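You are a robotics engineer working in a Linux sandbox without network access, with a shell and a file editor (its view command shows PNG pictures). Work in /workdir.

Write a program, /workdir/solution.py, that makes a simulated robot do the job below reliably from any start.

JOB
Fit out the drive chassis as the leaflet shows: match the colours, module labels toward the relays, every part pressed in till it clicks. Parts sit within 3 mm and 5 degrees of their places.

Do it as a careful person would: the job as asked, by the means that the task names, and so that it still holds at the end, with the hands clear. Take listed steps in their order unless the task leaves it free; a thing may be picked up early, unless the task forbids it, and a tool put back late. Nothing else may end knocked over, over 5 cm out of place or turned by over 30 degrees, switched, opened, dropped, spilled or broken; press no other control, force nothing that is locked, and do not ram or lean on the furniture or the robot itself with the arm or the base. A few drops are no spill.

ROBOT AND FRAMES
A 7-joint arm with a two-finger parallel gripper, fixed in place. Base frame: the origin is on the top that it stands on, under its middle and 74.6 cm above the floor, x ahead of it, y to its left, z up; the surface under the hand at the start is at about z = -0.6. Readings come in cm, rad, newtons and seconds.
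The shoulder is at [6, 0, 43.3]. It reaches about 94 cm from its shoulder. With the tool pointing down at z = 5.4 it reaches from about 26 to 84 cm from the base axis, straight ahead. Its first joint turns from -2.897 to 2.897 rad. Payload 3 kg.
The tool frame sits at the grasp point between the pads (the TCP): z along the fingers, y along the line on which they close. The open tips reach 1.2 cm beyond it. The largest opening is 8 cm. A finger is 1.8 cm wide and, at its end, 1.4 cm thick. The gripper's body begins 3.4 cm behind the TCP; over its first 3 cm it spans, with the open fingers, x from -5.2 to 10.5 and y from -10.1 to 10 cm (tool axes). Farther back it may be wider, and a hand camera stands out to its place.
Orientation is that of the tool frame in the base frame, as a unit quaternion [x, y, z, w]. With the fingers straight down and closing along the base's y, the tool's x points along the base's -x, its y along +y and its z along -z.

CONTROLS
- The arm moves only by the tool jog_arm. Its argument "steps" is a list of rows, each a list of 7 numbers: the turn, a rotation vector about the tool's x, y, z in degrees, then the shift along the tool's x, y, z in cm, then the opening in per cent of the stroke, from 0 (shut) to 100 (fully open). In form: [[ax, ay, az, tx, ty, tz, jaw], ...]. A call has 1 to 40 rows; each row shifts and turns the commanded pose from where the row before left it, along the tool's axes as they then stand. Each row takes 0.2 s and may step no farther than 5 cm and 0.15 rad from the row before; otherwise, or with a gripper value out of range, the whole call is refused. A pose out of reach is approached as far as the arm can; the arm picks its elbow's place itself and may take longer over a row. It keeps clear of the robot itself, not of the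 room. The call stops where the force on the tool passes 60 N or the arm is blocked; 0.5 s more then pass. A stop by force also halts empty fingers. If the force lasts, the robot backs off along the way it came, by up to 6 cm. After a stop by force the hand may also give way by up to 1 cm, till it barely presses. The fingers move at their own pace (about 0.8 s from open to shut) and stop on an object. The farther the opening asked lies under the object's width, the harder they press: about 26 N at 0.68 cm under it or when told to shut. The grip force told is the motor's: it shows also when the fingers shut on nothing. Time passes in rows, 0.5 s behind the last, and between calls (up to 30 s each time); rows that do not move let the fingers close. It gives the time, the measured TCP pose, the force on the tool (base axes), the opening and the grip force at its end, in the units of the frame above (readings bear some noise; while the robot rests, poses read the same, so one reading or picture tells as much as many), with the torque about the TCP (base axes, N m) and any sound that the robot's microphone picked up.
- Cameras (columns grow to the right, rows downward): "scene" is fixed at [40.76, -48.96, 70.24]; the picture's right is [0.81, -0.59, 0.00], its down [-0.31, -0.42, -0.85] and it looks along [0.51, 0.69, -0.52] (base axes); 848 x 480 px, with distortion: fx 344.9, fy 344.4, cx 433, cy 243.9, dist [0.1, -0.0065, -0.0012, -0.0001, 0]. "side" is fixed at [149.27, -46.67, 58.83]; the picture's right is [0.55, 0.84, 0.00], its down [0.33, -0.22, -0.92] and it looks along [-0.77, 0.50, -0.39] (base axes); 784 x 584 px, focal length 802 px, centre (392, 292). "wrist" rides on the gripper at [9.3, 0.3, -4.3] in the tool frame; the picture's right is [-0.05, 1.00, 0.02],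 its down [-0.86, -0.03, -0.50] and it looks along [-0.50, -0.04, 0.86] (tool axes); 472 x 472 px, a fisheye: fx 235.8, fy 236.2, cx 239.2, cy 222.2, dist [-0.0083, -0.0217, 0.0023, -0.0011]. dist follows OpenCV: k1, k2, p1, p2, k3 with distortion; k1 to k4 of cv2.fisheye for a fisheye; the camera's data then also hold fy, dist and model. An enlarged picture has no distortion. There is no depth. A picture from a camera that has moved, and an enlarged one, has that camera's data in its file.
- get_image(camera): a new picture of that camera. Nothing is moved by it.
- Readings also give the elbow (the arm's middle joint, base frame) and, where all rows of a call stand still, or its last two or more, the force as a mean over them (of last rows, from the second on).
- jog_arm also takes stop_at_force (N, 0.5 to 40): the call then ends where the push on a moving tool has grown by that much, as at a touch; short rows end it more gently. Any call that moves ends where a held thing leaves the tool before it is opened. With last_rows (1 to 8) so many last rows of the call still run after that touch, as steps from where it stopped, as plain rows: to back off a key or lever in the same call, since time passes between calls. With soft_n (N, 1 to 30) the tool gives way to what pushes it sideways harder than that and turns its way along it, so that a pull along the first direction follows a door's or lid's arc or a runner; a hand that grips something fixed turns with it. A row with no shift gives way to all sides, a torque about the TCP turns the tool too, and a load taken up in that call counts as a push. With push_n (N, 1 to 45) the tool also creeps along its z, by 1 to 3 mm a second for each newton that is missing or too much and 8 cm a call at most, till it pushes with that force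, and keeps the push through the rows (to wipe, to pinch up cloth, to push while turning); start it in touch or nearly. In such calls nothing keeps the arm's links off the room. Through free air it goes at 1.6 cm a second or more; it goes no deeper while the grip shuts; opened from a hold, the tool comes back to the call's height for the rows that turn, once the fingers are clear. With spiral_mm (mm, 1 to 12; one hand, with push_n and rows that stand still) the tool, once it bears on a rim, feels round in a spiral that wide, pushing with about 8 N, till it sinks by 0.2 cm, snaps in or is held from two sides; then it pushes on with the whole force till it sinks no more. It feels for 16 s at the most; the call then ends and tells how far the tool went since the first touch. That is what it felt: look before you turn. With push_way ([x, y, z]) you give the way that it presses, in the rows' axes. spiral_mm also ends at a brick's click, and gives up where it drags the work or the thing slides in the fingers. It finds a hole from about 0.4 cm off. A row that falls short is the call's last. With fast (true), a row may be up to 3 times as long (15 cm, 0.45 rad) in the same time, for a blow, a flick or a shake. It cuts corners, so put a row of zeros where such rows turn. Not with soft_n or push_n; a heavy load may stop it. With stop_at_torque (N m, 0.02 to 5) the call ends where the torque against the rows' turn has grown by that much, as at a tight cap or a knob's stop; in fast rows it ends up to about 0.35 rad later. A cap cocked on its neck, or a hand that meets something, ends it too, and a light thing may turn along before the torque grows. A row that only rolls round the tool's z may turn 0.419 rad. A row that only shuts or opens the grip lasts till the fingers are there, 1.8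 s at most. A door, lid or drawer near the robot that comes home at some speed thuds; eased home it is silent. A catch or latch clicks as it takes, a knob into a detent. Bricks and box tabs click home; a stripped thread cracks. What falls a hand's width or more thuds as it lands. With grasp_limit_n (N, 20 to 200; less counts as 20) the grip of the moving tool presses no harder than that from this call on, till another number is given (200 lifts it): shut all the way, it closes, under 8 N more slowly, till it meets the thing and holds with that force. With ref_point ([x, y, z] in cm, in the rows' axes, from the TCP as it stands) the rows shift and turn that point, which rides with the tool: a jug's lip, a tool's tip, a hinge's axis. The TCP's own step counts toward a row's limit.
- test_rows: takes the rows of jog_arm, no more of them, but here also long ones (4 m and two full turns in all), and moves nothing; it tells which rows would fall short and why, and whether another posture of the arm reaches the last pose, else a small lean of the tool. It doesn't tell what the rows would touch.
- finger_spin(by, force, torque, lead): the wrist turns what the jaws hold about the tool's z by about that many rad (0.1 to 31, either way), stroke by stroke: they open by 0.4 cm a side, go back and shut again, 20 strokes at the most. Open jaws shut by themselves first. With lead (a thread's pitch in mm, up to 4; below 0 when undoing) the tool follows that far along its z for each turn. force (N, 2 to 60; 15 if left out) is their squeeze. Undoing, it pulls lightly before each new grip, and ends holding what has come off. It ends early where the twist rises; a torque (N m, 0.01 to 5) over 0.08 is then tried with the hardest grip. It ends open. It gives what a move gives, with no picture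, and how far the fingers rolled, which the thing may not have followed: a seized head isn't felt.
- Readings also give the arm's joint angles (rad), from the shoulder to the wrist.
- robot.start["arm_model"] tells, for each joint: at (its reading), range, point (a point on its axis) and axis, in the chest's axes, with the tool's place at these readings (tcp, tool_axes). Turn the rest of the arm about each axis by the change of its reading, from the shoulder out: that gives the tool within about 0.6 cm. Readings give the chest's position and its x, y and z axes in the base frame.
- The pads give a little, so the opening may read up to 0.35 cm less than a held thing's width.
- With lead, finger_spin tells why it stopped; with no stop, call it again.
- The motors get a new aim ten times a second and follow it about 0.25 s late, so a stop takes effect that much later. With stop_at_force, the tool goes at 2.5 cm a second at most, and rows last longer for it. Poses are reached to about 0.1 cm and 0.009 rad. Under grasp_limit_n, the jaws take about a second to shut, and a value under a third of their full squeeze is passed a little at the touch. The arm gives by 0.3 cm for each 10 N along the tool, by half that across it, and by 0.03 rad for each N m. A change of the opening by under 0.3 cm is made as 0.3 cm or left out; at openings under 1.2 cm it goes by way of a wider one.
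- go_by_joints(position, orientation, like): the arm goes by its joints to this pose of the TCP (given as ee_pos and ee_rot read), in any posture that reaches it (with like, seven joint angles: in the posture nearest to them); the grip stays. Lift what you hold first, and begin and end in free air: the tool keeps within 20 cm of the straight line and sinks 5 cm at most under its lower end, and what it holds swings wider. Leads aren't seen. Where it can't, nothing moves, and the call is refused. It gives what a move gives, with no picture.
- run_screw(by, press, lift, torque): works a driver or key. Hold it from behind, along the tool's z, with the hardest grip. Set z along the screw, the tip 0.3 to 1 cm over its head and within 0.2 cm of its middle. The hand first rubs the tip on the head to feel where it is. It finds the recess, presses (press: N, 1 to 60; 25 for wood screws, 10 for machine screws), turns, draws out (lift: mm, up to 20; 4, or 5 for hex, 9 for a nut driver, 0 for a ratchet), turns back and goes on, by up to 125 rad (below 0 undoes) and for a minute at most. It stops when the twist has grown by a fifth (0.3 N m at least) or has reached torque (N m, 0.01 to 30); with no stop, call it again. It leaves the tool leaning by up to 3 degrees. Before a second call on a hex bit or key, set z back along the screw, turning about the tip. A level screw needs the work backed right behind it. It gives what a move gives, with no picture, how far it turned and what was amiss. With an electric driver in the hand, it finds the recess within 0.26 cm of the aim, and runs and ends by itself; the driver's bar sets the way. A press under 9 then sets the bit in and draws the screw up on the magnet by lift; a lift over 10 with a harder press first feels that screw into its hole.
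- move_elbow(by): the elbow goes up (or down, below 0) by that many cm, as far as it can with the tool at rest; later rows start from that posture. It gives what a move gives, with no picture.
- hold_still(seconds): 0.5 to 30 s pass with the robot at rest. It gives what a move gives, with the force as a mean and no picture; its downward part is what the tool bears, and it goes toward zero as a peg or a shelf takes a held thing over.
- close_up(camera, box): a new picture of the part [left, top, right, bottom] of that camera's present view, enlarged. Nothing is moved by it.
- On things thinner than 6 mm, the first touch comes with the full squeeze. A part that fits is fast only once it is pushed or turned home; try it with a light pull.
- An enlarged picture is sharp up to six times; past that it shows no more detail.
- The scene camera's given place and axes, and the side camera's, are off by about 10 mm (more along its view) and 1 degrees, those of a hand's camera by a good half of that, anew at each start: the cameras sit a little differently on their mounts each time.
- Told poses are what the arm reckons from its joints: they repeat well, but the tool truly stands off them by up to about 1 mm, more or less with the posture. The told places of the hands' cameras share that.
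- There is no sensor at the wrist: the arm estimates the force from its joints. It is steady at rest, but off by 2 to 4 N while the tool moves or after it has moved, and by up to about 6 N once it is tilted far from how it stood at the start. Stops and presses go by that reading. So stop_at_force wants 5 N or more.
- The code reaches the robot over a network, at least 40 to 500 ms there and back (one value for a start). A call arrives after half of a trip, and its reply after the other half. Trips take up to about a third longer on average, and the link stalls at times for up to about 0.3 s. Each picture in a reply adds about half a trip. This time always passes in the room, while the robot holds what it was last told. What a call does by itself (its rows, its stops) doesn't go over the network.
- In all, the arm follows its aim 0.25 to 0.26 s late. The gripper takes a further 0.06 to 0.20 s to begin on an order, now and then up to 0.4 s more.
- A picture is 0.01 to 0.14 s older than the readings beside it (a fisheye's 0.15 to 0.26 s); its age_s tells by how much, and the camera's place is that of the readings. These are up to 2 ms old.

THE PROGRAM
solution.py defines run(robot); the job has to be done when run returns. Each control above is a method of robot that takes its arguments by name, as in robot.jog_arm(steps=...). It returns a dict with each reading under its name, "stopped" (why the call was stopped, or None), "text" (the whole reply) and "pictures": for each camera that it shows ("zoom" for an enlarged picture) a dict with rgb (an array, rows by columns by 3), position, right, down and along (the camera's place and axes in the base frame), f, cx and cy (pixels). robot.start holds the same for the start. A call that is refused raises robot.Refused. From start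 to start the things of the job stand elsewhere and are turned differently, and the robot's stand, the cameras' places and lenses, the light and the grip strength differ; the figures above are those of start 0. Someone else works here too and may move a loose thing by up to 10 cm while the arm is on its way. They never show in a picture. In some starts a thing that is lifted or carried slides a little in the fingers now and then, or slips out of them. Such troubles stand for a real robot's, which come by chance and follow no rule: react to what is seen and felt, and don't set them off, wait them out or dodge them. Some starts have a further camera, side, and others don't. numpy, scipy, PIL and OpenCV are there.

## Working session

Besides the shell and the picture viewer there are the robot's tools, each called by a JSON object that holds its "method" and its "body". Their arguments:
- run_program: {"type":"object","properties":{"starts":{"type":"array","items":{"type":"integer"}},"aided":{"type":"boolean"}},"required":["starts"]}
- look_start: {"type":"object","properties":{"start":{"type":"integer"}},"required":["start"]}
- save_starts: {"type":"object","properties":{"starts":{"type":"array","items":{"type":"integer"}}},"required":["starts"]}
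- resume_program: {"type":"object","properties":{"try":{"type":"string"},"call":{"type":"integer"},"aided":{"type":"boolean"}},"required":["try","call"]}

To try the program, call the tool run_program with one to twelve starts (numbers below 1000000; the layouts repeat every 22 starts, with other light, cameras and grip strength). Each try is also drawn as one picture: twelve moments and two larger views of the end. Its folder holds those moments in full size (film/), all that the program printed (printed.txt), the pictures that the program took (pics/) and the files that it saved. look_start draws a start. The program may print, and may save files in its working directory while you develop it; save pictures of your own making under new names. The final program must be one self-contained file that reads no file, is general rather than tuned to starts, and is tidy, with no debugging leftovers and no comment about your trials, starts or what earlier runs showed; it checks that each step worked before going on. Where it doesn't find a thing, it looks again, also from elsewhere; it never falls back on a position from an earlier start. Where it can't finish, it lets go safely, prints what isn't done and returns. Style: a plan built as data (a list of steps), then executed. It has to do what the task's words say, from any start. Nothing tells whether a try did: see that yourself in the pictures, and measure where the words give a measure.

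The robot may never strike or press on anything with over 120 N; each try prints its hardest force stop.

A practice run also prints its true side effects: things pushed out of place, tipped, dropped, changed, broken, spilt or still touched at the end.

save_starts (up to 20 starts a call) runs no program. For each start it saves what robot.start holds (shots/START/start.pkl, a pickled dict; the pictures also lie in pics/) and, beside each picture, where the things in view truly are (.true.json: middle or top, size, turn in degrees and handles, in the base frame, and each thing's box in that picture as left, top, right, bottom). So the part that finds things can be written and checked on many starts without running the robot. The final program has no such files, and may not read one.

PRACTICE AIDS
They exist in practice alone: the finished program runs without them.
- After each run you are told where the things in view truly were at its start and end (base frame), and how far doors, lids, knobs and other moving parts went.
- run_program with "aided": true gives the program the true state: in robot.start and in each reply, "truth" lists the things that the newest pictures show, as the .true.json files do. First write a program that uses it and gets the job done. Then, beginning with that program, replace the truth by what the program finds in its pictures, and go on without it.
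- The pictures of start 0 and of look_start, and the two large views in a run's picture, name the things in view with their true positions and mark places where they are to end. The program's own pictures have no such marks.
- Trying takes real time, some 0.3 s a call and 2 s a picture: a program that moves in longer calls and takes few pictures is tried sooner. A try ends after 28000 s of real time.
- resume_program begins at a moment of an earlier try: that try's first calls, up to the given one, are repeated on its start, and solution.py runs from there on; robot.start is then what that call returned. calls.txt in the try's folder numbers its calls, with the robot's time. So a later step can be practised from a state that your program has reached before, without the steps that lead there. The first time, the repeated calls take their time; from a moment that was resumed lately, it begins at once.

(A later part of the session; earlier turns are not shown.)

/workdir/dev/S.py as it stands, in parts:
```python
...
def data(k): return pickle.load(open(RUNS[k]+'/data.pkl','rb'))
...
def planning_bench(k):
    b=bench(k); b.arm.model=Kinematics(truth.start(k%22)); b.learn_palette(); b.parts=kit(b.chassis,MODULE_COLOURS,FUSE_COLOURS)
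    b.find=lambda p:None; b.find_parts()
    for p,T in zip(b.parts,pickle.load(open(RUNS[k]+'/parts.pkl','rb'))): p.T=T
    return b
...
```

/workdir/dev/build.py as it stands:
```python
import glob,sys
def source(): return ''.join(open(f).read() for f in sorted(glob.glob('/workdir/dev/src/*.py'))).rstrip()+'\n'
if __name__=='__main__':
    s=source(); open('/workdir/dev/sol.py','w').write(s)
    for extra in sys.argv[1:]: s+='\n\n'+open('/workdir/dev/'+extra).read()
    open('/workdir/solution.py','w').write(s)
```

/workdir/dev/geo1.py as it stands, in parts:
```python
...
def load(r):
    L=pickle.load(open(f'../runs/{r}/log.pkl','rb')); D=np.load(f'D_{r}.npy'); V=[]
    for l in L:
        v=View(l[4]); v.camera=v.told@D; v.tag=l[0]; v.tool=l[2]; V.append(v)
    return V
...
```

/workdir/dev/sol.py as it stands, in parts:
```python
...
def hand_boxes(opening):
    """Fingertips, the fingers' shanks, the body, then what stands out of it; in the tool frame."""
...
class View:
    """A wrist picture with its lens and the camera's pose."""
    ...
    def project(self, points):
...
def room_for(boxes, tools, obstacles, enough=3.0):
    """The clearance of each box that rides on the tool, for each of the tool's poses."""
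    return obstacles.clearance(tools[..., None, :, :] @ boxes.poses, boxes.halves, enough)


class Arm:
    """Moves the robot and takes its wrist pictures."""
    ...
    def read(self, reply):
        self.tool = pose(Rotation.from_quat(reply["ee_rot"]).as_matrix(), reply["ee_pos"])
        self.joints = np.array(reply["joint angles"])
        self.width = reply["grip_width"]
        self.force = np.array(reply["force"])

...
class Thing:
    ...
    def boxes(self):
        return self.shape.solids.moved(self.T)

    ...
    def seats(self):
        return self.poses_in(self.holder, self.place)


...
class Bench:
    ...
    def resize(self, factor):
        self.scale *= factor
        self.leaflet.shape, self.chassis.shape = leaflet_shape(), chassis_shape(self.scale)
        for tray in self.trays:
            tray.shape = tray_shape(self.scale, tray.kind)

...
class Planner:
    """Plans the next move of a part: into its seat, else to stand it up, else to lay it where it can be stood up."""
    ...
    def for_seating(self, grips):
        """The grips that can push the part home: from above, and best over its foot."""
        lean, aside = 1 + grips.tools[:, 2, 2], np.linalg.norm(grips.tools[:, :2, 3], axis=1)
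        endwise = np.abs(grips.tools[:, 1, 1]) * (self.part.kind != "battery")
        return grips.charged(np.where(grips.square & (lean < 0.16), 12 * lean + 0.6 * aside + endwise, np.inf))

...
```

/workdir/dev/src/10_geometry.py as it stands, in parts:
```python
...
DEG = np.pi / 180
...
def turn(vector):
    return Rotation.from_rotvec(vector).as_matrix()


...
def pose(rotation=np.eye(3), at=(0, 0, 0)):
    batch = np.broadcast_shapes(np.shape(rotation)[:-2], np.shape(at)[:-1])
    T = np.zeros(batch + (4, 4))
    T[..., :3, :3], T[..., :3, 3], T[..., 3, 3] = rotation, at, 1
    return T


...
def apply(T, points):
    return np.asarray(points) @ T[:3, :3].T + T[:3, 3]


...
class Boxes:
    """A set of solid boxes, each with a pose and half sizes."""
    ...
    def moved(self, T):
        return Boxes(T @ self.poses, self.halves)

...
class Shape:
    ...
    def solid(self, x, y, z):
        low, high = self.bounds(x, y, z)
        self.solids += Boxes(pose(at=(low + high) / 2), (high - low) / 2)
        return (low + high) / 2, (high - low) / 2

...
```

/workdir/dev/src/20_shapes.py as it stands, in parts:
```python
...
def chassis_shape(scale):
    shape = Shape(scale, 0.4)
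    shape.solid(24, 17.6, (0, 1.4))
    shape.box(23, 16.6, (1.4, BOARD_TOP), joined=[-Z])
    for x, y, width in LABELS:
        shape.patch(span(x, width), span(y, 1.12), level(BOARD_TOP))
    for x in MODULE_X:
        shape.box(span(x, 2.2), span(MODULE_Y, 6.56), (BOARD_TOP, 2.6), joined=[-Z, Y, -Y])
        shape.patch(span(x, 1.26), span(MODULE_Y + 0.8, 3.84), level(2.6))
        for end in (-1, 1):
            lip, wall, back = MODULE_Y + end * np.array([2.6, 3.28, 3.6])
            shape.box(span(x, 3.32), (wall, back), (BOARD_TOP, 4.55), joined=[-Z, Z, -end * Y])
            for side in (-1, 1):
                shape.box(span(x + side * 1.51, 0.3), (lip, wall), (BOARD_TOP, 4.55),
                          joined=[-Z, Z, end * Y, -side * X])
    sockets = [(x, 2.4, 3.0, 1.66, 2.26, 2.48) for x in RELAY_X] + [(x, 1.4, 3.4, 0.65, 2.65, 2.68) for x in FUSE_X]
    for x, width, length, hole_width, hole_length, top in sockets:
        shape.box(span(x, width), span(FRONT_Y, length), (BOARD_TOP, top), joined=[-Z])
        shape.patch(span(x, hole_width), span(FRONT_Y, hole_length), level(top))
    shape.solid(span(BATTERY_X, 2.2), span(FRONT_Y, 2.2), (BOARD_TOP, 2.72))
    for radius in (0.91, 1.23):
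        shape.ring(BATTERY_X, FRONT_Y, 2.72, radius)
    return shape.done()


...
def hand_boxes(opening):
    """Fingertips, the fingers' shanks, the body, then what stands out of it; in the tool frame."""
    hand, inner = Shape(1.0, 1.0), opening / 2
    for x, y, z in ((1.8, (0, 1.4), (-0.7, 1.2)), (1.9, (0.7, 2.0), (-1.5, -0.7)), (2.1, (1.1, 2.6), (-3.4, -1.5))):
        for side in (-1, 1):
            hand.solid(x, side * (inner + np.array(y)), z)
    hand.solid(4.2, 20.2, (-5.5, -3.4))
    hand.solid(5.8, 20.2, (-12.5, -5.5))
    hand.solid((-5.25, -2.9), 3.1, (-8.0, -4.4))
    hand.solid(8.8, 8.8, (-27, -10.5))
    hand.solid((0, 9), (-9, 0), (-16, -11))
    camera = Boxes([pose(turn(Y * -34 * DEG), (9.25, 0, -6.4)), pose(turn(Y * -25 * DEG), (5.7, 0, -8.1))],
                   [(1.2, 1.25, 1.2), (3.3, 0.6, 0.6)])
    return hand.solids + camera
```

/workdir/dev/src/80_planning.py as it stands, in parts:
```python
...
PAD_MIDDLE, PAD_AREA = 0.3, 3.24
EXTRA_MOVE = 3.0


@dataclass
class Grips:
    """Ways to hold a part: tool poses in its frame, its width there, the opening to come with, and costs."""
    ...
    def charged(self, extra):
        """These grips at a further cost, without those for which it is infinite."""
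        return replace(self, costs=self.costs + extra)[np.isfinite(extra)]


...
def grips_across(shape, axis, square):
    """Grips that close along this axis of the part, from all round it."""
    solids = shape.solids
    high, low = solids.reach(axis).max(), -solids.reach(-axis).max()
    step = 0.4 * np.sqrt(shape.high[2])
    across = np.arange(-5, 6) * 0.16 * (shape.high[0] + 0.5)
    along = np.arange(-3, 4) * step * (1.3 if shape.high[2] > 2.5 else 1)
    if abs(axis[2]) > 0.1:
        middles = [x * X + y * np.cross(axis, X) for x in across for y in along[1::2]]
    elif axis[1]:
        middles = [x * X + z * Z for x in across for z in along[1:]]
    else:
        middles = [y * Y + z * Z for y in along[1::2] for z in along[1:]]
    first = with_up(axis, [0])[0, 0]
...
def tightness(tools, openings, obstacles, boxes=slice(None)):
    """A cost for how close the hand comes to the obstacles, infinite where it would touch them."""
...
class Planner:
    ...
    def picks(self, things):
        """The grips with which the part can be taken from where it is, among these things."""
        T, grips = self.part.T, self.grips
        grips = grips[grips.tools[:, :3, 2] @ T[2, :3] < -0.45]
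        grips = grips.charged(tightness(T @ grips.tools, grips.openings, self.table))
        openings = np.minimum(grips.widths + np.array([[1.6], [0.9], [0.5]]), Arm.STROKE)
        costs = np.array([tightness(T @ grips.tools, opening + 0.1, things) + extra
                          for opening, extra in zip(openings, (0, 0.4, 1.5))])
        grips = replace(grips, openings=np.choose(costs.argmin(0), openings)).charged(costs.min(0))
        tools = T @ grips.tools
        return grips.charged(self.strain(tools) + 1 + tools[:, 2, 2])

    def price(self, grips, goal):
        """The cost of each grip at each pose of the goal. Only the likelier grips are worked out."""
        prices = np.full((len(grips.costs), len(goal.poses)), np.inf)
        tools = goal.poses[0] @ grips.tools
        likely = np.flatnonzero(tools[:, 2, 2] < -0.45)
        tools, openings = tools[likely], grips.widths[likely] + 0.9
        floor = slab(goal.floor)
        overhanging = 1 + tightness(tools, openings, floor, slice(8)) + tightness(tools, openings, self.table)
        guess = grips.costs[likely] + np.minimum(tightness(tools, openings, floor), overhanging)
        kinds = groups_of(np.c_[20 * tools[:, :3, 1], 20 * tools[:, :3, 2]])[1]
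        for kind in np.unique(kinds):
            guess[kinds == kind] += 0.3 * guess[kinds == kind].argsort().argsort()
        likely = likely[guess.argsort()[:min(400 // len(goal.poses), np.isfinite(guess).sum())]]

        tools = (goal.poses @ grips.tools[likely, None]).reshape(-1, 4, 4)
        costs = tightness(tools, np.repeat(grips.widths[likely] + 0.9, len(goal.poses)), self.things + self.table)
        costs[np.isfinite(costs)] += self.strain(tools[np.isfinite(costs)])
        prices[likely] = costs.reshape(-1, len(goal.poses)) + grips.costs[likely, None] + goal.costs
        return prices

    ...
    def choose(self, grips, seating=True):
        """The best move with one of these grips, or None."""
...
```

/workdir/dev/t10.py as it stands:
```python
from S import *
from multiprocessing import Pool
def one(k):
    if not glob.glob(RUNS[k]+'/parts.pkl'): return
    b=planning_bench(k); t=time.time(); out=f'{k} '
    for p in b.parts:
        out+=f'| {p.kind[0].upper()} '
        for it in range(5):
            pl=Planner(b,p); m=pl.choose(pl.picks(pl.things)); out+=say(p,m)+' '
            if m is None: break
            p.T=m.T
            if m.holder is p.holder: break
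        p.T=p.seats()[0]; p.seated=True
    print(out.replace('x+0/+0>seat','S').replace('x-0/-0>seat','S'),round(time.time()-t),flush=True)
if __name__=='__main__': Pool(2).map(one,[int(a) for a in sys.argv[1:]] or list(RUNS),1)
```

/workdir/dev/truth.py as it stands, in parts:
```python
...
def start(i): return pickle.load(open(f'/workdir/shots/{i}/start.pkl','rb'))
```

View /workdir/start0/pics/000_side.png

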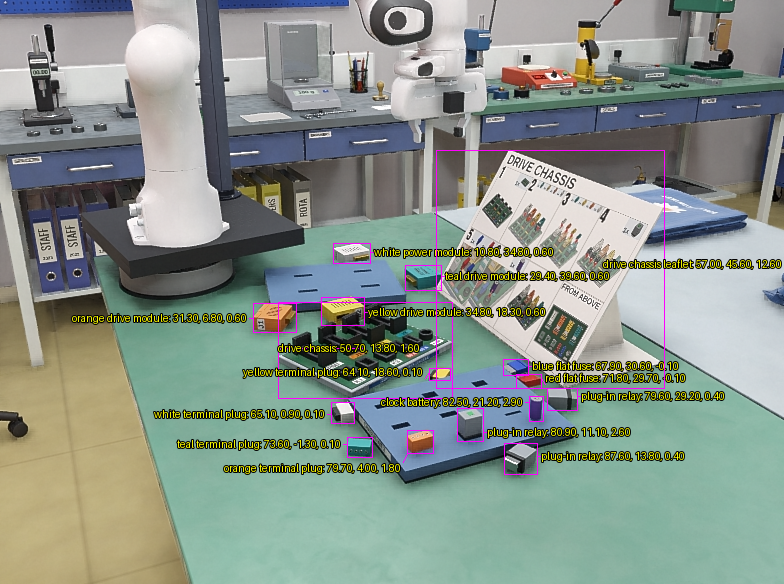

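```bash
cd /workdir/dev && cat x4.py truth.py mont.py; ls /workdir/runs /workdir/pics | head -80; python3 -c "
import pickle;d=pickle.load(open('/workdir/runs/009_start110/data.pkl','rb'))
for t in d['truth']: print(t)" | cut -c1-420 | head -30
```

```text
import pickle, time, traceback
class Spy:
    def __init__(s,r): s.r=r; s.start=r.start; s.Refused=r.Refused; s.truth={}; s.take(r.start)
    def take(s,rep):
        t=rep.get('truth') or []
        if isinstance(t,dict): t=t.get('things',[])
        for x in t: s.truth[(x['name'],tuple(np.round(np.array(x['centre'])/2)) if 'relay' in x['name'] else 0)]=x
    def __getattr__(s,n):
        def f(**k):
            rep=getattr(s.r,n)(**k); s.take(rep); return rep
        return f
def run(robot):
    robot=Spy(robot); arm=Arm(robot); out={'parts':[]}; t0=time.time()
    dev=arm.develop
    def develop(p):
        v=dev(p); v.tool=arm.tool; v.width=arm.width; return v
    arm.develop=develop
    pack=lambda vs:[dict(v.__dict__,hand=None,rgb=cv2.imencode('.png',v.rgb)[1].ravel()) for v in vs]
    b=Bench(arm)
    try:
        b.find_fixtures()
        out['chassis']=pack(b.calibrate_on_chassis())
        out['fix']=([t.T for t in b.fixtures],b.scale,arm.mount_error)
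        print(round(b.table,2),round(b.scale,4),round(time.time()-t0))
        done=[]
        for x in sorted(robot.truth.values(),key=lambda x:np.arctan2(x['centre'][1],x['centre'][0])):
            if 'chassis' in x['name'] or any(np.linalg.norm(np.subtract(x['centre'],d))<1 for d in done): continue
            done.append(x['centre'])
            try: out['parts'].append((x,pack(b.look_round(np.array(x['centre'])+np.random.uniform(-.5,.5,3),6.5 if 'module' in x['name'] else 4.5,3))))
            except Setback as e: print(x['name'],e)
    except Exception: print(traceback.format_exc()[-400:])
    out['survey']=pack(b.overview); out['truth']=list(robot.truth.values())
    pickle.dump(out,open('data.pkl','wb')); print(len(out['parts']),round(time.time()-t0),round(time.process_time()))
import json, glob, pickle, numpy as np
def things(i):
    T={}
    for f in glob.glob(f'/workdir/shots/{i}/pics/*.true.json'):
        for t in json.load(open(f))['things']:
            T[(t['name'],tuple(t['centre']))]=t
    return list(T.values())
def start(i): return pickle.load(open(f'/workdir/shots/{i}/start.pkl','rb'))
import sys, cv2, numpy as np
def montage(files, out, cols=3, w=640, labels=None):
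    ims=[]
    for k,f in enumerate(files):
        im=cv2.imread(f) if isinstance(f,str) else f
        h=int(im.shape[0]*w/im.shape[1])
        im=cv2.resize(im,(w,h),interpolation=cv2.INTER_AREA if w<im.shape[1] else cv2.INTER_CUBIC)
        lab=labels[k] if labels else (f[-32:] if isinstance(f,str) else str(k))
        cv2.putText(im,lab,(4,14),cv2.FONT_HERSHEY_SIMPLEX,0.45,(0,0,0),3); cv2.putText(im,lab,(4,14),cv2.FONT_HERSHEY_SIMPLEX,0.45,(0,255,255),1)
        ims.append(im)
    H=max(i.shape[0] for i in ims)
    rows=(len(ims)+cols-1)//cols
    M=np.zeros((rows*H,cols*w,3),np.uint8)
    for k,im in enumerate(ims):
        M[(k//cols)*H:(k//cols)*H+im.shape[0],(k%cols)*w:(k%cols+1)*w]=im
    cv2.imwrite(out,M)
if __name__=='__main__':
    montage(sys.argv[4:],sys.argv[1],int(sys.argv[2]),int(sys.argv[3]))
/workdir/pics:
m1.png
m2.png

/workdir/runs:
002_start1
004_start0
005_start1
006_start1
007_start1
007_start5
008_start110
008_start111
009_start110
009_start112
010_start111
010_start113
010_start114
010_start115
010_start116
010_start117
010_start118
010_start119
010_start122
010_start125
010_start129
010_start131
{'name': 'drive chassis', 'centre': [50.7, 13.8, 1.6], 'size': [23.2, 17.0, 4.4], 'yaw': 103.0, 'tilt': 0, 'foot_top_z': [-0.6, 3.8]}
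{'name': 'white power module', 'centre': [11.8, 35.5, 0.6], 'size': [2.5, 6.2, 6.0], 'yaw': -37.0, 'tilt': 90, 'foot_top_z': [-0.6, 1.9]}
{'name': 'orange drive module', 'centre': [31.2, 6.9, 0.6], 'size': [2.5, 6.2, 6.0], 'yaw': 35.0, 'tilt': 90, 'foot_top_z': [-0.6, 1.9]}
{'name': 'yellow drive module', 'centre': [34.9, 18.3, 0.6], 'size': [2.5, 6.2, 6.0], 'yaw': 174.0, 'tilt': 90, 'foot_top_z': [-0.6, 1.9]}
{'name': 'teal drive module', 'centre': [30.1, 39.3, 0.6], 'size': [2.5, 6.2, 6.0], 'yaw': -101.0, 'tilt': 90, 'foot_top_z': [-0.6, 1.9]}
{'name': 'white terminal plug', 'centre': [65.1, 0.9, 0.1], 'size': [1.5, 3.1, 2.6], 'yaw': -105.0, 'tilt': 90, 'foot_top_z': [-0.6, 0.9]}
{'name': 'orange terminal plug', 'centre': [79.7, 3.9, 1.8], 'size': [1.5, 3.1, 2.6], 'yaw': -7.0, 'tilt': 0, 'foot_top_z': [0.5, 3.1]}
{'name': 'yellow terminal plug', 'centre': [64.1, 18.5, 0.1], 'size': [1.5, 3.1, 2.6], 'yaw': -146.0, 'tilt': 90, 'foot_top_z': [-0.6, 0.9]}
{'name': 'teal terminal plug', 'centre': [73.6, -1.4, 0.1], 'size': [1.5, 3.1, 2.6], 'yaw': 140.0, 'tilt': 90, 'foot_top_z': [-0.6, 0.9]}
{'name': 'plug-in relay', 'centre': [87.6, 13.8, 0.4], 'size': [2.1, 2.7, 4.1], 'yaw': 105.0, 'tilt': 91, 'foot_top_z': [-0.7, 1.5]}
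{'name': 'plug-in relay', 'centre': [80.9, 11.1, 2.6], 'size': [2.1, 2.7, 4.1], 'yaw': 171.0, 'tilt': 0, 'foot_top_z': [0.5, 4.6]}
{'name': 'plug-in relay', 'centre': [79.6, 29.2, 0.4], 'size': [2.1, 2.7, 4.1], 'yaw': -130.0, 'tilt': 91, 'foot_top_z': [-0.7, 1.5]}
{'name': 'red flat fuse', 'centre': [71.8, 29.7, -0.1], 'size': [1.2, 2.9, 3.1], 'yaw': 170.0, 'tilt': 85, 'foot_top_z': [-0.9, 0.6]}
{'name': 'blue flat fuse', 'centre': [67.9, 30.6, -0.1], 'size': [1.2, 2.9, 3.1], 'yaw': -97.0, 'tilt': 85, 'foot_top_z': [-0.9, 0.6]}
{'name': 'clock battery', 'centre': [82.5, 21.2, 2.9], 'size': [1.6, 1.6, 3.2], 'yaw': -165.0, 'tilt': 0, 'foot_top_z': [1.3, 4.6]}
{'name': 'chassis module board', 'centre': [23.0, 23.0, 0.3], 'size': [19.3, 25.1, 1.9], 'yaw': -21.0, 'tilt': 0, 'foot_top_z': [-0.6, 1.3]}
{'name': 'drive chassis leaflet', 'centre': [57.0, 45.6, 12.6], 'size': [42.0, 19.3, 26.5], 'yaw': -9.0, 'tilt': 0, 'foot_top_z': [-0.6, 25.9]}
{'name': 'chassis plug board', 'centre': [75.4, 13.4, 0.3], 'size': [19.3, 25.1, 1.9], 'yaw': -9.0, 'tilt': 0, 'foot_top_z': [-0.6, 1.3]}
```

```bash
cd /workdir/dev && export OMP_NUM_THREADS=1 OPENBLAS_NUM_THREADS=1 && df -h /workdir | tail -1 && python3 - <<'E'
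import re
p='src/80_planning.py'; s=open(p).read()
s=s.replace('''@dataclass
class Goal:''','''def best_openings(tools, widths, margins, obstacles):
    """How far to open the fingers at each of these poses, and what their tightness costs."""
    openings, costs = widths + 0.0, np.full(len(tools), np.inf)
    for margin, extra in margins.items():
        chosen = np.flatnonzero(costs > extra)
        tried = np.minimum(widths[chosen] + margin, Arm.STROKE)
        cost = tightness(tools[chosen], tried, obstacles) + extra
        better = cost <= costs[chosen]
        openings[chosen[better]], costs[chosen[better]] = tried[better], cost[better]
    return openings, costs


@dataclass
class Goal:''')
s=s.replace('''EXTRA_MOVE = 3.0
''','''EXTRA_MOVE = 3.0
TAKING, LEAVING = {1.6: 0, 1.0: 0.4, 0.6: 1.5}, {1.2: 0, 0.7: 0.2, 0.35: 1.0}
''')
s=s.replace('''        openings = np.minimum(grips.widths + np.array([[1.6], [0.9], [0.5]]), Arm.STROKE)
        costs = np.array([tightness(T @ grips.tools, opening + 0.1, things) + extra
                          for opening, extra in zip(openings, (0, 0.4, 1.5))])
        grips = replace(grips, openings=np.choose(costs.argmin(0), openings)).charged(costs.min(0))
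''','''        openings, costs = best_openings(T @ grips.tools, grips.widths, TAKING, things)
        grips = replace(grips, openings=openings).charged(costs)
''')
s=s.replace('''        costs = tightness(tools, np.repeat(grips.widths[likely] + 0.9, len(goal.poses)), self.things + self.table)
''','''        costs = best_openings(tools, np.repeat(grips.widths[likely], len(goal.poses)), LEAVING, self.things + self.table)[1]
''')
s=s.replace("across = np.arange(-5, 6) * 0.16 * (shape.high[0] + 0.5)","across = np.arange(-6, 7) * 0.16 * (shape.high[0] + 0.5)")
open(p,'w').write(s)
E
time python3 t10.py
```

```text
/dev/vda        252G  2.4G   79G   3% /
110 | M y-29/+60>stand:7 S:1 | M z+0/+0>lie:13 y-30/+60>stand:6 S:1 | M y+7/+7>lie:11 y-30/+60>stand:6 S:1 | M y+0/+0>lie:12 y-30/+60>stand:6 S:1 | P y+0/+0>lie:13 y-30/+60>stand:8 S:1 | P S:1 | P D+0/+0>lie:19 y-30/+60>stand:8 S:1 | P z-7/-7>lie:15 y-30/+60>stand:8 S:1 | R x-7/-7>seat:1 | R y-16/-15>lie:15 y-30/+60>stand:7 S:2 | R D+30/+30>lie:21 y-30/+60>stand:7 S:2 | F NONE | F y-5/+0>lie:17 y+52/-37>slot:11 S:3 | B y-15/-14>seat:3  33
112 | M y+45/-45>stand:6 S:1 | M y+0/+0>lie:11 y-37/+52>stand:6 S:1 | M y-30/+60>stand:6 S:1 | M y-7/-7>lie:11 y-30/+60>stand:6 S:1 | P y-7/-7>lie:14 y-30/+60>stand:7 S:1 | P y+0/+0!>lie:13 y-30/+60>stand:6 S:1 | P x-1/+0>seat:1 | P z+7/+7>lie:14 y-30/+60>stand:7 S:1 | R z-7/-7>lie:15 y+45/-45>stand:6 S:1 | R S:2 | R S:2 | F z-4/+0>lie:37 y+0/+0>lie:32 y+0/+0>lie:32 y+0/+0>lie:32 y+0/+0>lie:32 | F x+7/+7>seat:3 | B S:2  36
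113 | M S:1 | M S:1 | M y+45/-45>stand:7 S:1 | M S:1 | P y+0/+0>lie:13 y+60/-30>seat:7 | P z+0/+0>lie:14 y+60/-30>seat:7 | P S:1 | P S:1 | R z+1/+0>lie:14 y+45/-45>stand:7 S:1 | R D+30/+30>lie:20 y+45/-45>stand:7 S:2 | R x-22/-22>seat:4 | F NONE | F y+48/-37>slot:13 S:3 | B S:3  21
111 | M y-7/-7>lie:11 y-30/+60>stand:6 S:1 | M S:1 | M S:1 | M y-15/-15>lie:12 y-37/+52>stand:6 S:1 | P y-7/-7>lie:14 y-30/+60>stand:7 S:1 | P S:1 | P S:1 | P y-29/+60!>stand:9 S:1 | R y-6/-7>lie:12 y+45/-45>stand:6 x+7/+7>seat:1 | R S:2 | R S:2 | F y+3/+7>lie:34 y+0/+0>lie:33 y+0/+0>lie:33 y+0/+0>lie:33 y+0/+0>lie:33 | F x+8/+7>seat:3 | B S:3  27
116 | M S:1 | M y+37/-52!>stand:10 S:1 | M y-29/+60>stand:7 S:1 | M y+37/-52>stand:7 S:1 | P S:1 | P z+0/+0>lie:14 y-30/+60>stand:7 S:1 | P S:1 | P y+0/+0>lie:13 y-30/+60>stand:7 S:1 | R z-8/-7>lie:13 y+45/-45>stand:6 S:1 | R S:2 | R y+14/+15>stand:7 S:2 | F y+3/+7>lie:33 y+0/+0>lie:33 y+0/+0>lie:33 y+0/+0>lie:33 y+0/+0>lie:33 | F y-2/-7>lie:17 y+60/-29>slot:10 S:3 | B S:3  30
114 | M y-29/+60>stand:6 S:1 | M y-30/+60>stand:7 S:1 | M y+37/-52>stand:7 S:1 | M z+12/+0>lie:14 y-37/+52>stand:6 S:1 | P y+0/+0>lie:13 y-30/+60>stand:7 S:1 | P y+0/+0>lie:13 y-30/+60>stand:7 S:1 | P z+7/+7!>lie:15 y-30/+60>stand:7 S:1 | P y+0/+0>lie:13 y-30/+60>stand:7 S:1 | R z+1/+0>lie:15 y+60/-30>seat:6 | R z+1/+0!>lie:15 y+45/-45>stand:7 S:2 | R S:2 | F y+2/+7>lie:34 y+0/+0>lie:33 y+0/+0>lie:33 y+0/+0>lie:33 y+0/+0>lie:33 | F z-8/-7>lie:23 y+60/-30>slot:10 S:3 | B y+0/+0>seat:3  40
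118 | M S:1 | M S:1 | M y-29/+60>stand:7 S:1 | M S:1 | P y-29/+60>stand:7 S:1 | P y-15/-15>lie:14 y+60/-30>seat:7 | P S:1 | P y+0/+0>lie:12 y-30/+60>stand:7 S:1 | R z-8/-7>lie:15 y+60/-30>seat:7 | R S:2 | R S:2 | F NONE | F y+25/+30>lie:20 y+52/-37>slot:10 S:3 | B y+0/+0>seat:3  20
117 | M S:1 | M y+0/+0!>lie:13 y-30/+60>stand:6 S:1 | M S:1 | M S:1 | P z+7/+7!!>lie:18 y-30/+60>stand:7 S:1 | P y-29/+60>stand:8 S:1 | P S:1 | P z+0/+0>lie:15 y-30/+60>stand:7 S:1 | R S:1 | R S:2 | R z+8/+7>lie:15 y+45/-45>stand:8 S:2 | F y+3/+7>lie:33 y+0/+0>lie:33 y+0/+0>lie:33 y+0/+0>lie:33 y+0/+0>lie:33 | F z-5/+0>lie:20 y+52/-37>slot:10 S:3 | B y+0/+0>seat:3  30
119 | M S:1 | M S:1 | M S:1 | M S:1 | P y-7/-7>lie:13 y-30/+60>stand:7 S:1 | P y-8/-7>lie:14 y-30/+60>stand:7 S:1 | P S:1 | P S:1 | R D-14/-15>lie:20 y+45/-45>stand:6 S:1 | R S:2 | R S:2 | F y+0/+0>stand:33 x+0/+0>stand:32 x+0/+0>stand:32 x+0/+0>stand:32 x+0/+0>stand:32 | F NONE | B y+0/+0>seat:3  26
129 | M NONE | M x+7/+7>seat:2 | M y-30/+60>stand:7 S:1 | M S:1 | P y-7/-7>lie:15 y-30/+60>stand:8 S:1 | P y+7/+7>lie:14 y-30/+60>stand:8 S:1 | P x-7/-7>seat:2 | P y-8/-7>lie:14 y-30/+60>stand:8 S:1 | R x-7/-7>seat:2 | R z-7/-7>lie:16 y-30/+60>stand:7 S:2 | R z+7/+7>lie:15 y-30/+60>stand:7 S:2 | F y+2/+7!>lie:34 y+0/+0>lie:32 y+0/+0>lie:32 y+0/+0>lie:32 y+0/+0>lie:32 | F y+2/+7>lie:20 y+52/-37>slot:13 S:3 | B x+37/+37>stand:33 y+0/+0>seat:3  32
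131 | M S:1 | M y+4/-7>lie:12 y-30/+60>stand:6 S:1 | M y-29/+60>stand:7 S:1 | M S:1 | P NONE | P y+14/+15>lie:13 y-30/+60>stand:7 S:1 | P S:1 | P y+15/+15>lie:14 y-30/+60>stand:7 S:1 | R S:1 | R S:2 | R S:2 | F NONE | F NONE | B y+0/+0>seat:3  18
real	2m55.433s
user	5m25.023s
sys	0m2.694s
```

```bash
cd /workdir/dev && export OMP_NUM_THREADS=1 OPENBLAS_NUM_THREADS=1 && cat > t11.py <<'E'
from S import *
b=planning_bench(119)
for p in b.parts[:11]: p.T=p.seats()[0]; p.seated=True
p=b.parts[11]; pl=Planner(b,p); g=pl.for_seating(pl.grips); g=g[(abs(g.tools[:,0,1])>.9)&(g.tools[:,2,2]<-.999)]
for i in range(len(g.costs)):
    t=p.seats()[0]@g.tools[i]
    print(g.tools[i,:3,3],g.tools[i,1,0].round(),g.costs[i].round(2),room_for(hand_boxes(g.widths[i]+.35),t,pl.things).round(2))
for k,i in ((110,11),(113,11),(118,11),(119,12),(131,11),(131,12),(131,4),(129,0)):
    b=planning_bench(k)
    for p in b.parts[:i]: p.T=p.seats()[0]; p.seated=True
    p=b.parts[i]; print(k,p.name,p.T[:3,3].round(1),p.T[2,:3].round(2),round(np.linalg.norm(p.T[:2,3]-(6,0)),1),[(t.name,round(float(room_for(p.shape.solids,p.T,t.boxes(),9.).min()),1)) for t in b.fixtures+b.parts if t is not p and room_for(p.shape.solids,p.T,t.boxes(),9.).min()<8])
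E
python3 t11.py
```

```text
[ 0.    -0.996 -0.696] 1.0 3.02 [-0.27 -0.27 -0.09  0.59 -0.69  1.39  0.21  2.31  2.59  3.    3.   -1.64  0.  ]
[ 0.    -0.996 -0.696] -1.0 3.02 [-0.27 -0.27  0.59 -0.09  1.39 -0.69  0.21  2.31  0.78  3.    3.    3.    3.  ]
[ 0.    -0.996 -0.198] 1.0 1.68 [ 0.08  0.07 -0.09  1.08 -0.69  1.84  0.71  2.81  2.59  3.    3.   -1.6   0.21]
[ 0.    -0.996 -0.198] -1.0 1.68 [ 0.07  0.08  1.08 -0.09  1.84 -0.69  0.71  2.81  0.78  3.    3.    3.    3.  ]
[ 0.    -0.996  0.3  ] 1.0 1.41 [ 0.08  0.07 -0.09  1.58 -0.69  2.34  1.2   3.    2.59  3.    3.   -1.28  0.42]
[ 0.    -0.996  0.3  ] -1.0 1.41 [ 0.07  0.08  1.58 -0.09  2.34 -0.69  1.2   3.    0.78  3.    3.    3.    3.  ]
[ 0.    -0.996  0.798] 1.0 1.3 [ 0.18  0.18 -0.09  2.08 -0.2   2.84  1.7   3.    2.7   3.    3.   -0.78  0.65]
[ 0.    -0.996  0.798] -1.0 1.3 [ 0.18  0.18  2.08 -0.09  2.84 -0.2   1.7   3.    0.78  3.    3.    3.    3.  ]
[ 0.    -0.996  1.296] 1.0 1.49 [ 0.46  0.68 -0.09  2.54  0.3   3.    2.2   3.    3.    3.    3.   -0.28  1.15]
[ 0.    -0.996  1.296] -1.0 1.49 [ 0.68  0.46  2.54 -0.09  3.    0.3   2.2   3.    1.22  3.    3.    3.    3.  ]
[ 0.    -0.996  1.793] 1.0 1.81 [ 0.51  1.17 -0.    3.    0.8   3.    2.7   3.    3.    3.    3.    0.22  1.64]
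[ 0.    -0.996  1.793] -1.0 1.81 [ 1.17  0.51  3.   -0.    3.    0.8   2.7   3.    1.72  3.    3.    3.    3.  ]
[ 0.     0.    -0.696] 1.0 1.87 [-0.27 -0.27 -0.09  0.59 -0.69  1.39  0.21  2.13  1.59  3.    3.   -1.64 -0.84]
[ 0.     0.    -0.696] -1.0 1.87 [-0.27 -0.27  0.59 -0.09  1.39 -0.69  0.21  2.13 -0.22  3.    3.    3.    3.  ]
[ 0.     0.    -0.198] 1.0 0.77 [ 0.08  0.07 -0.09  1.08 -0.69  1.84  0.71  2.13  1.71  3.    3.   -1.64 -0.35]
[ 0.     0.    -0.198] -1.0 0.77 [ 0.07  0.08  1.08 -0.09  1.84 -0.69  0.71  2.13 -0.22  3.    3.    3.    3.  ]
[0.  0.  0.3] 1.0 0.48 [ 0.08  0.07 -0.09  1.58 -0.69  2.34  1.2   2.13  2.2   3.    3.   -1.28  0.15]
[0.  0.  0.3] -1.0 0.48 [ 0.07  0.08  1.58 -0.09  2.34 -0.69  1.2   2.13  0.23  3.    3.    3.    3.  ]
[0.    0.    0.798] 1.0 0.47 [ 0.18  0.18 -0.09  2.08 -0.2   2.84  1.7   2.13  2.7   3.    3.   -0.78  0.65]
[0.    0.    0.798] -1.0 0.47 [ 0.18  0.18  2.08 -0.09  2.84 -0.2   1.7   2.13  0.73  3.    3.    3.    3.  ]
[0.    0.    1.296] 1.0 0.68 [ 0.46  0.68 -0.09  2.54  0.3   3.    2.2   2.32  3.    3.    3.   -0.28  1.15]
[0.    0.    1.296] -1.0 0.68 [ 0.68  0.46  2.54 -0.09  3.    0.3   2.2   2.32  1.22  3.    3.    3.    3.  ]
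[0.    0.    1.793] 1.0 0.97 [ 0.51  1.17 -0.    3.    0.8   3.    2.7   2.82  3.    3.    3.    0.22  1.64]
[0.    0.    1.793] -1.0 0.97 [ 1.17  0.51  3.   -0.    3.    0.8   2.7   2.82  1.72  3.    3.    3.    3.  ]
[ 0.     0.996 -0.696] 1.0 3.02 [-0.27 -0.27 -0.09  0.59 -0.69  1.39  0.21  1.14  1.21  3.    3.   -1.64 -0.84]
[ 0.     0.996 -0.696] -1.0 3.02 [-0.27 -0.27  0.59 -0.09  1.39 -0.69  0.21  1.14 -0.77  3.    3.    3.    3.  ]
[ 0.     0.996 -0.198] 1.0 1.68 [ 0.08  0.07 -0.09  1.08 -0.69  1.84  0.71  1.14  1.71  3.    3.   -1.64 -0.35]
[ 0.     0.996 -0.198] -1.0 1.68 [ 0.07  0.08  1.08 -0.09  1.84 -0.69  0.71  1.14 -0.27  3.    3.    3.    3.  ]
[0.    0.996 0.3  ] 1.0 1.41 [ 0.08  0.07 -0.09  1.58 -0.69  2.34  1.2   1.33  2.2   3.    3.   -1.26  0.15]
[0.    0.996 0.3  ] -1.0 1.41 [ 0.07  0.08  1.58 -0.09  2.34 -0.69  1.2   1.33  0.23  3.    3.    3.    3.  ]
[0.    0.996 0.798] 1.0 1.3 [ 0.18  0.18 -0.09  2.08 -0.2   2.6   1.7   1.83  2.7   3.    3.   -0.78  0.65]
[0.    0.996 0.798] -1.0 1.3 [ 0.18  0.18  2.08 -0.09  2.6  -0.2   1.7   1.83  0.73  3.    3.    3.    3.  ]
[0.    0.996 1.296] 1.0 1.49 [ 0.46  0.68 -0.09  2.54  0.3   2.6   1.94  2.32  3.    3.    3.   -0.28  1.15]
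[0.    0.996 1.296] -1.0 1.49 [ 0.68  0.46  2.54 -0.09  2.6   0.3   1.94  2.32  1.22  3.    3.    3.    3.  ]
[0.    0.996 1.793] 1.0 1.81 [ 0.51  1.17 -0.    2.7   0.8   2.6   1.94  2.82  3.    3.    3.    0.22  1.64]
[0.    0.996 1.793] -1.0 1.81 [ 1.17  0.51  2.7  -0.    2.6   0.8   1.94  2.82  1.59  3.    3.    3.    3.  ]
110 red fuse [71.8 29.7 -0.2] [ 1.   -0.    0.06] 72.2 [('leaflet', 2.1), ('plug tray', 1.4), ('blue fuse', 1.0)]
113 red fuse [ 9.4 43.3 -0.3] [1.   0.01 0.08] 43.5 [('leaflet', 3.6), ('plug tray', 1.0)]
118 red fuse [45.7 29.3  0.2] [1.   0.01 0.08] 49.3 [('leaflet', 0.9), ('plug tray', 0.9)]
119 blue fuse [ 1.9 52.7 -0.2] [1.   0.   0.07] 52.9 [('leaflet', 4.6), ('plug tray', 0.0), ('battery', 4.9)]
131 red fuse [38.8 41.   0.2] [ 1.   -0.    0.08] 52.5 [('leaflet', 2.0), ('chassis', 5.8), ('plug tray', 0.4), ('white module', 7.9), ('blue fuse', 0.4)]
131 blue fuse [38.3 44.6  0.2] [1.   0.   0.07] 55.1 [('leaflet', 1.5), ('plug tray', 0.4)]
131 white plug [61.7 61.9  0.5] [1.   0.   0.01] 83.3 [('plug tray', 0.6), ('relay K3', 5.4)]
129 white module [80.3 43.1  3.3] [-0.01 -0.26  0.96] 85.9 [('module tray', 0.0), ('orange module', 2.2)]
```

```bash
cd /workdir/dev && export OMP_NUM_THREADS=1 OPENBLAS_NUM_THREADS=1 && python3 - <<'E'
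p='src/20_shapes.py'; s=open(p).read()
old=s[s.index("    for x, y, z in ((1.8, (0, 1.4)"):s.index("    hand.solid(4.2, 20.2")]
s=s.replace(old,'''    for side in (-1, 1):
        hand.solid(1.8, (side * inner, side * (inner + 1.4)), (-0.7, 1.2))
        hand.solids += Boxes(pose(turn(X * side * 30 * DEG), (0, side * (inner + 1.55), -1.35)), (0.9, 0.35, 1.18))
        hand.solid(2.1, (side * (inner + 1.1), side * (inner + 2.6)), (-3.4, -2.1))
''').replace('"""Fingertips, the fingers\' shanks, the body, then what stands out of it; in the tool frame."""','"""Three boxes for each finger, two for the body, then what stands out of it; in the tool frame."""')
open(p,'w').write(s)
E
cat > t12.py <<'E'
from S import *
st=truth.start(3); v=View(st['pictures']['wrist']); T=pose(Rotation.from_quat(st['ee_rot']).as_matrix(),st['ee_pos'])
im=cv2.resize(v.rgb[...,::-1].copy(),None,fx=4,fy=4,interpolation=cv2.INTER_CUBIC); h=hand_boxes(st['grip_width'])[:6].moved(T)
for P,hf in zip(h.poses,h.halves):
    c=apply(P,np.array([(1,1,1),(1,1,-1),(1,-1,-1),(1,-1,1)])*hf); cv2.polylines(im,[((v.project(c)+.5)*4).astype(np.int32)],True,(255,0,255),1)
cv2.imwrite('/workdir/pics/m1.png',im[1250:1888,250:1650])
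E
python3 t12.py
```

```text
(no output)
```

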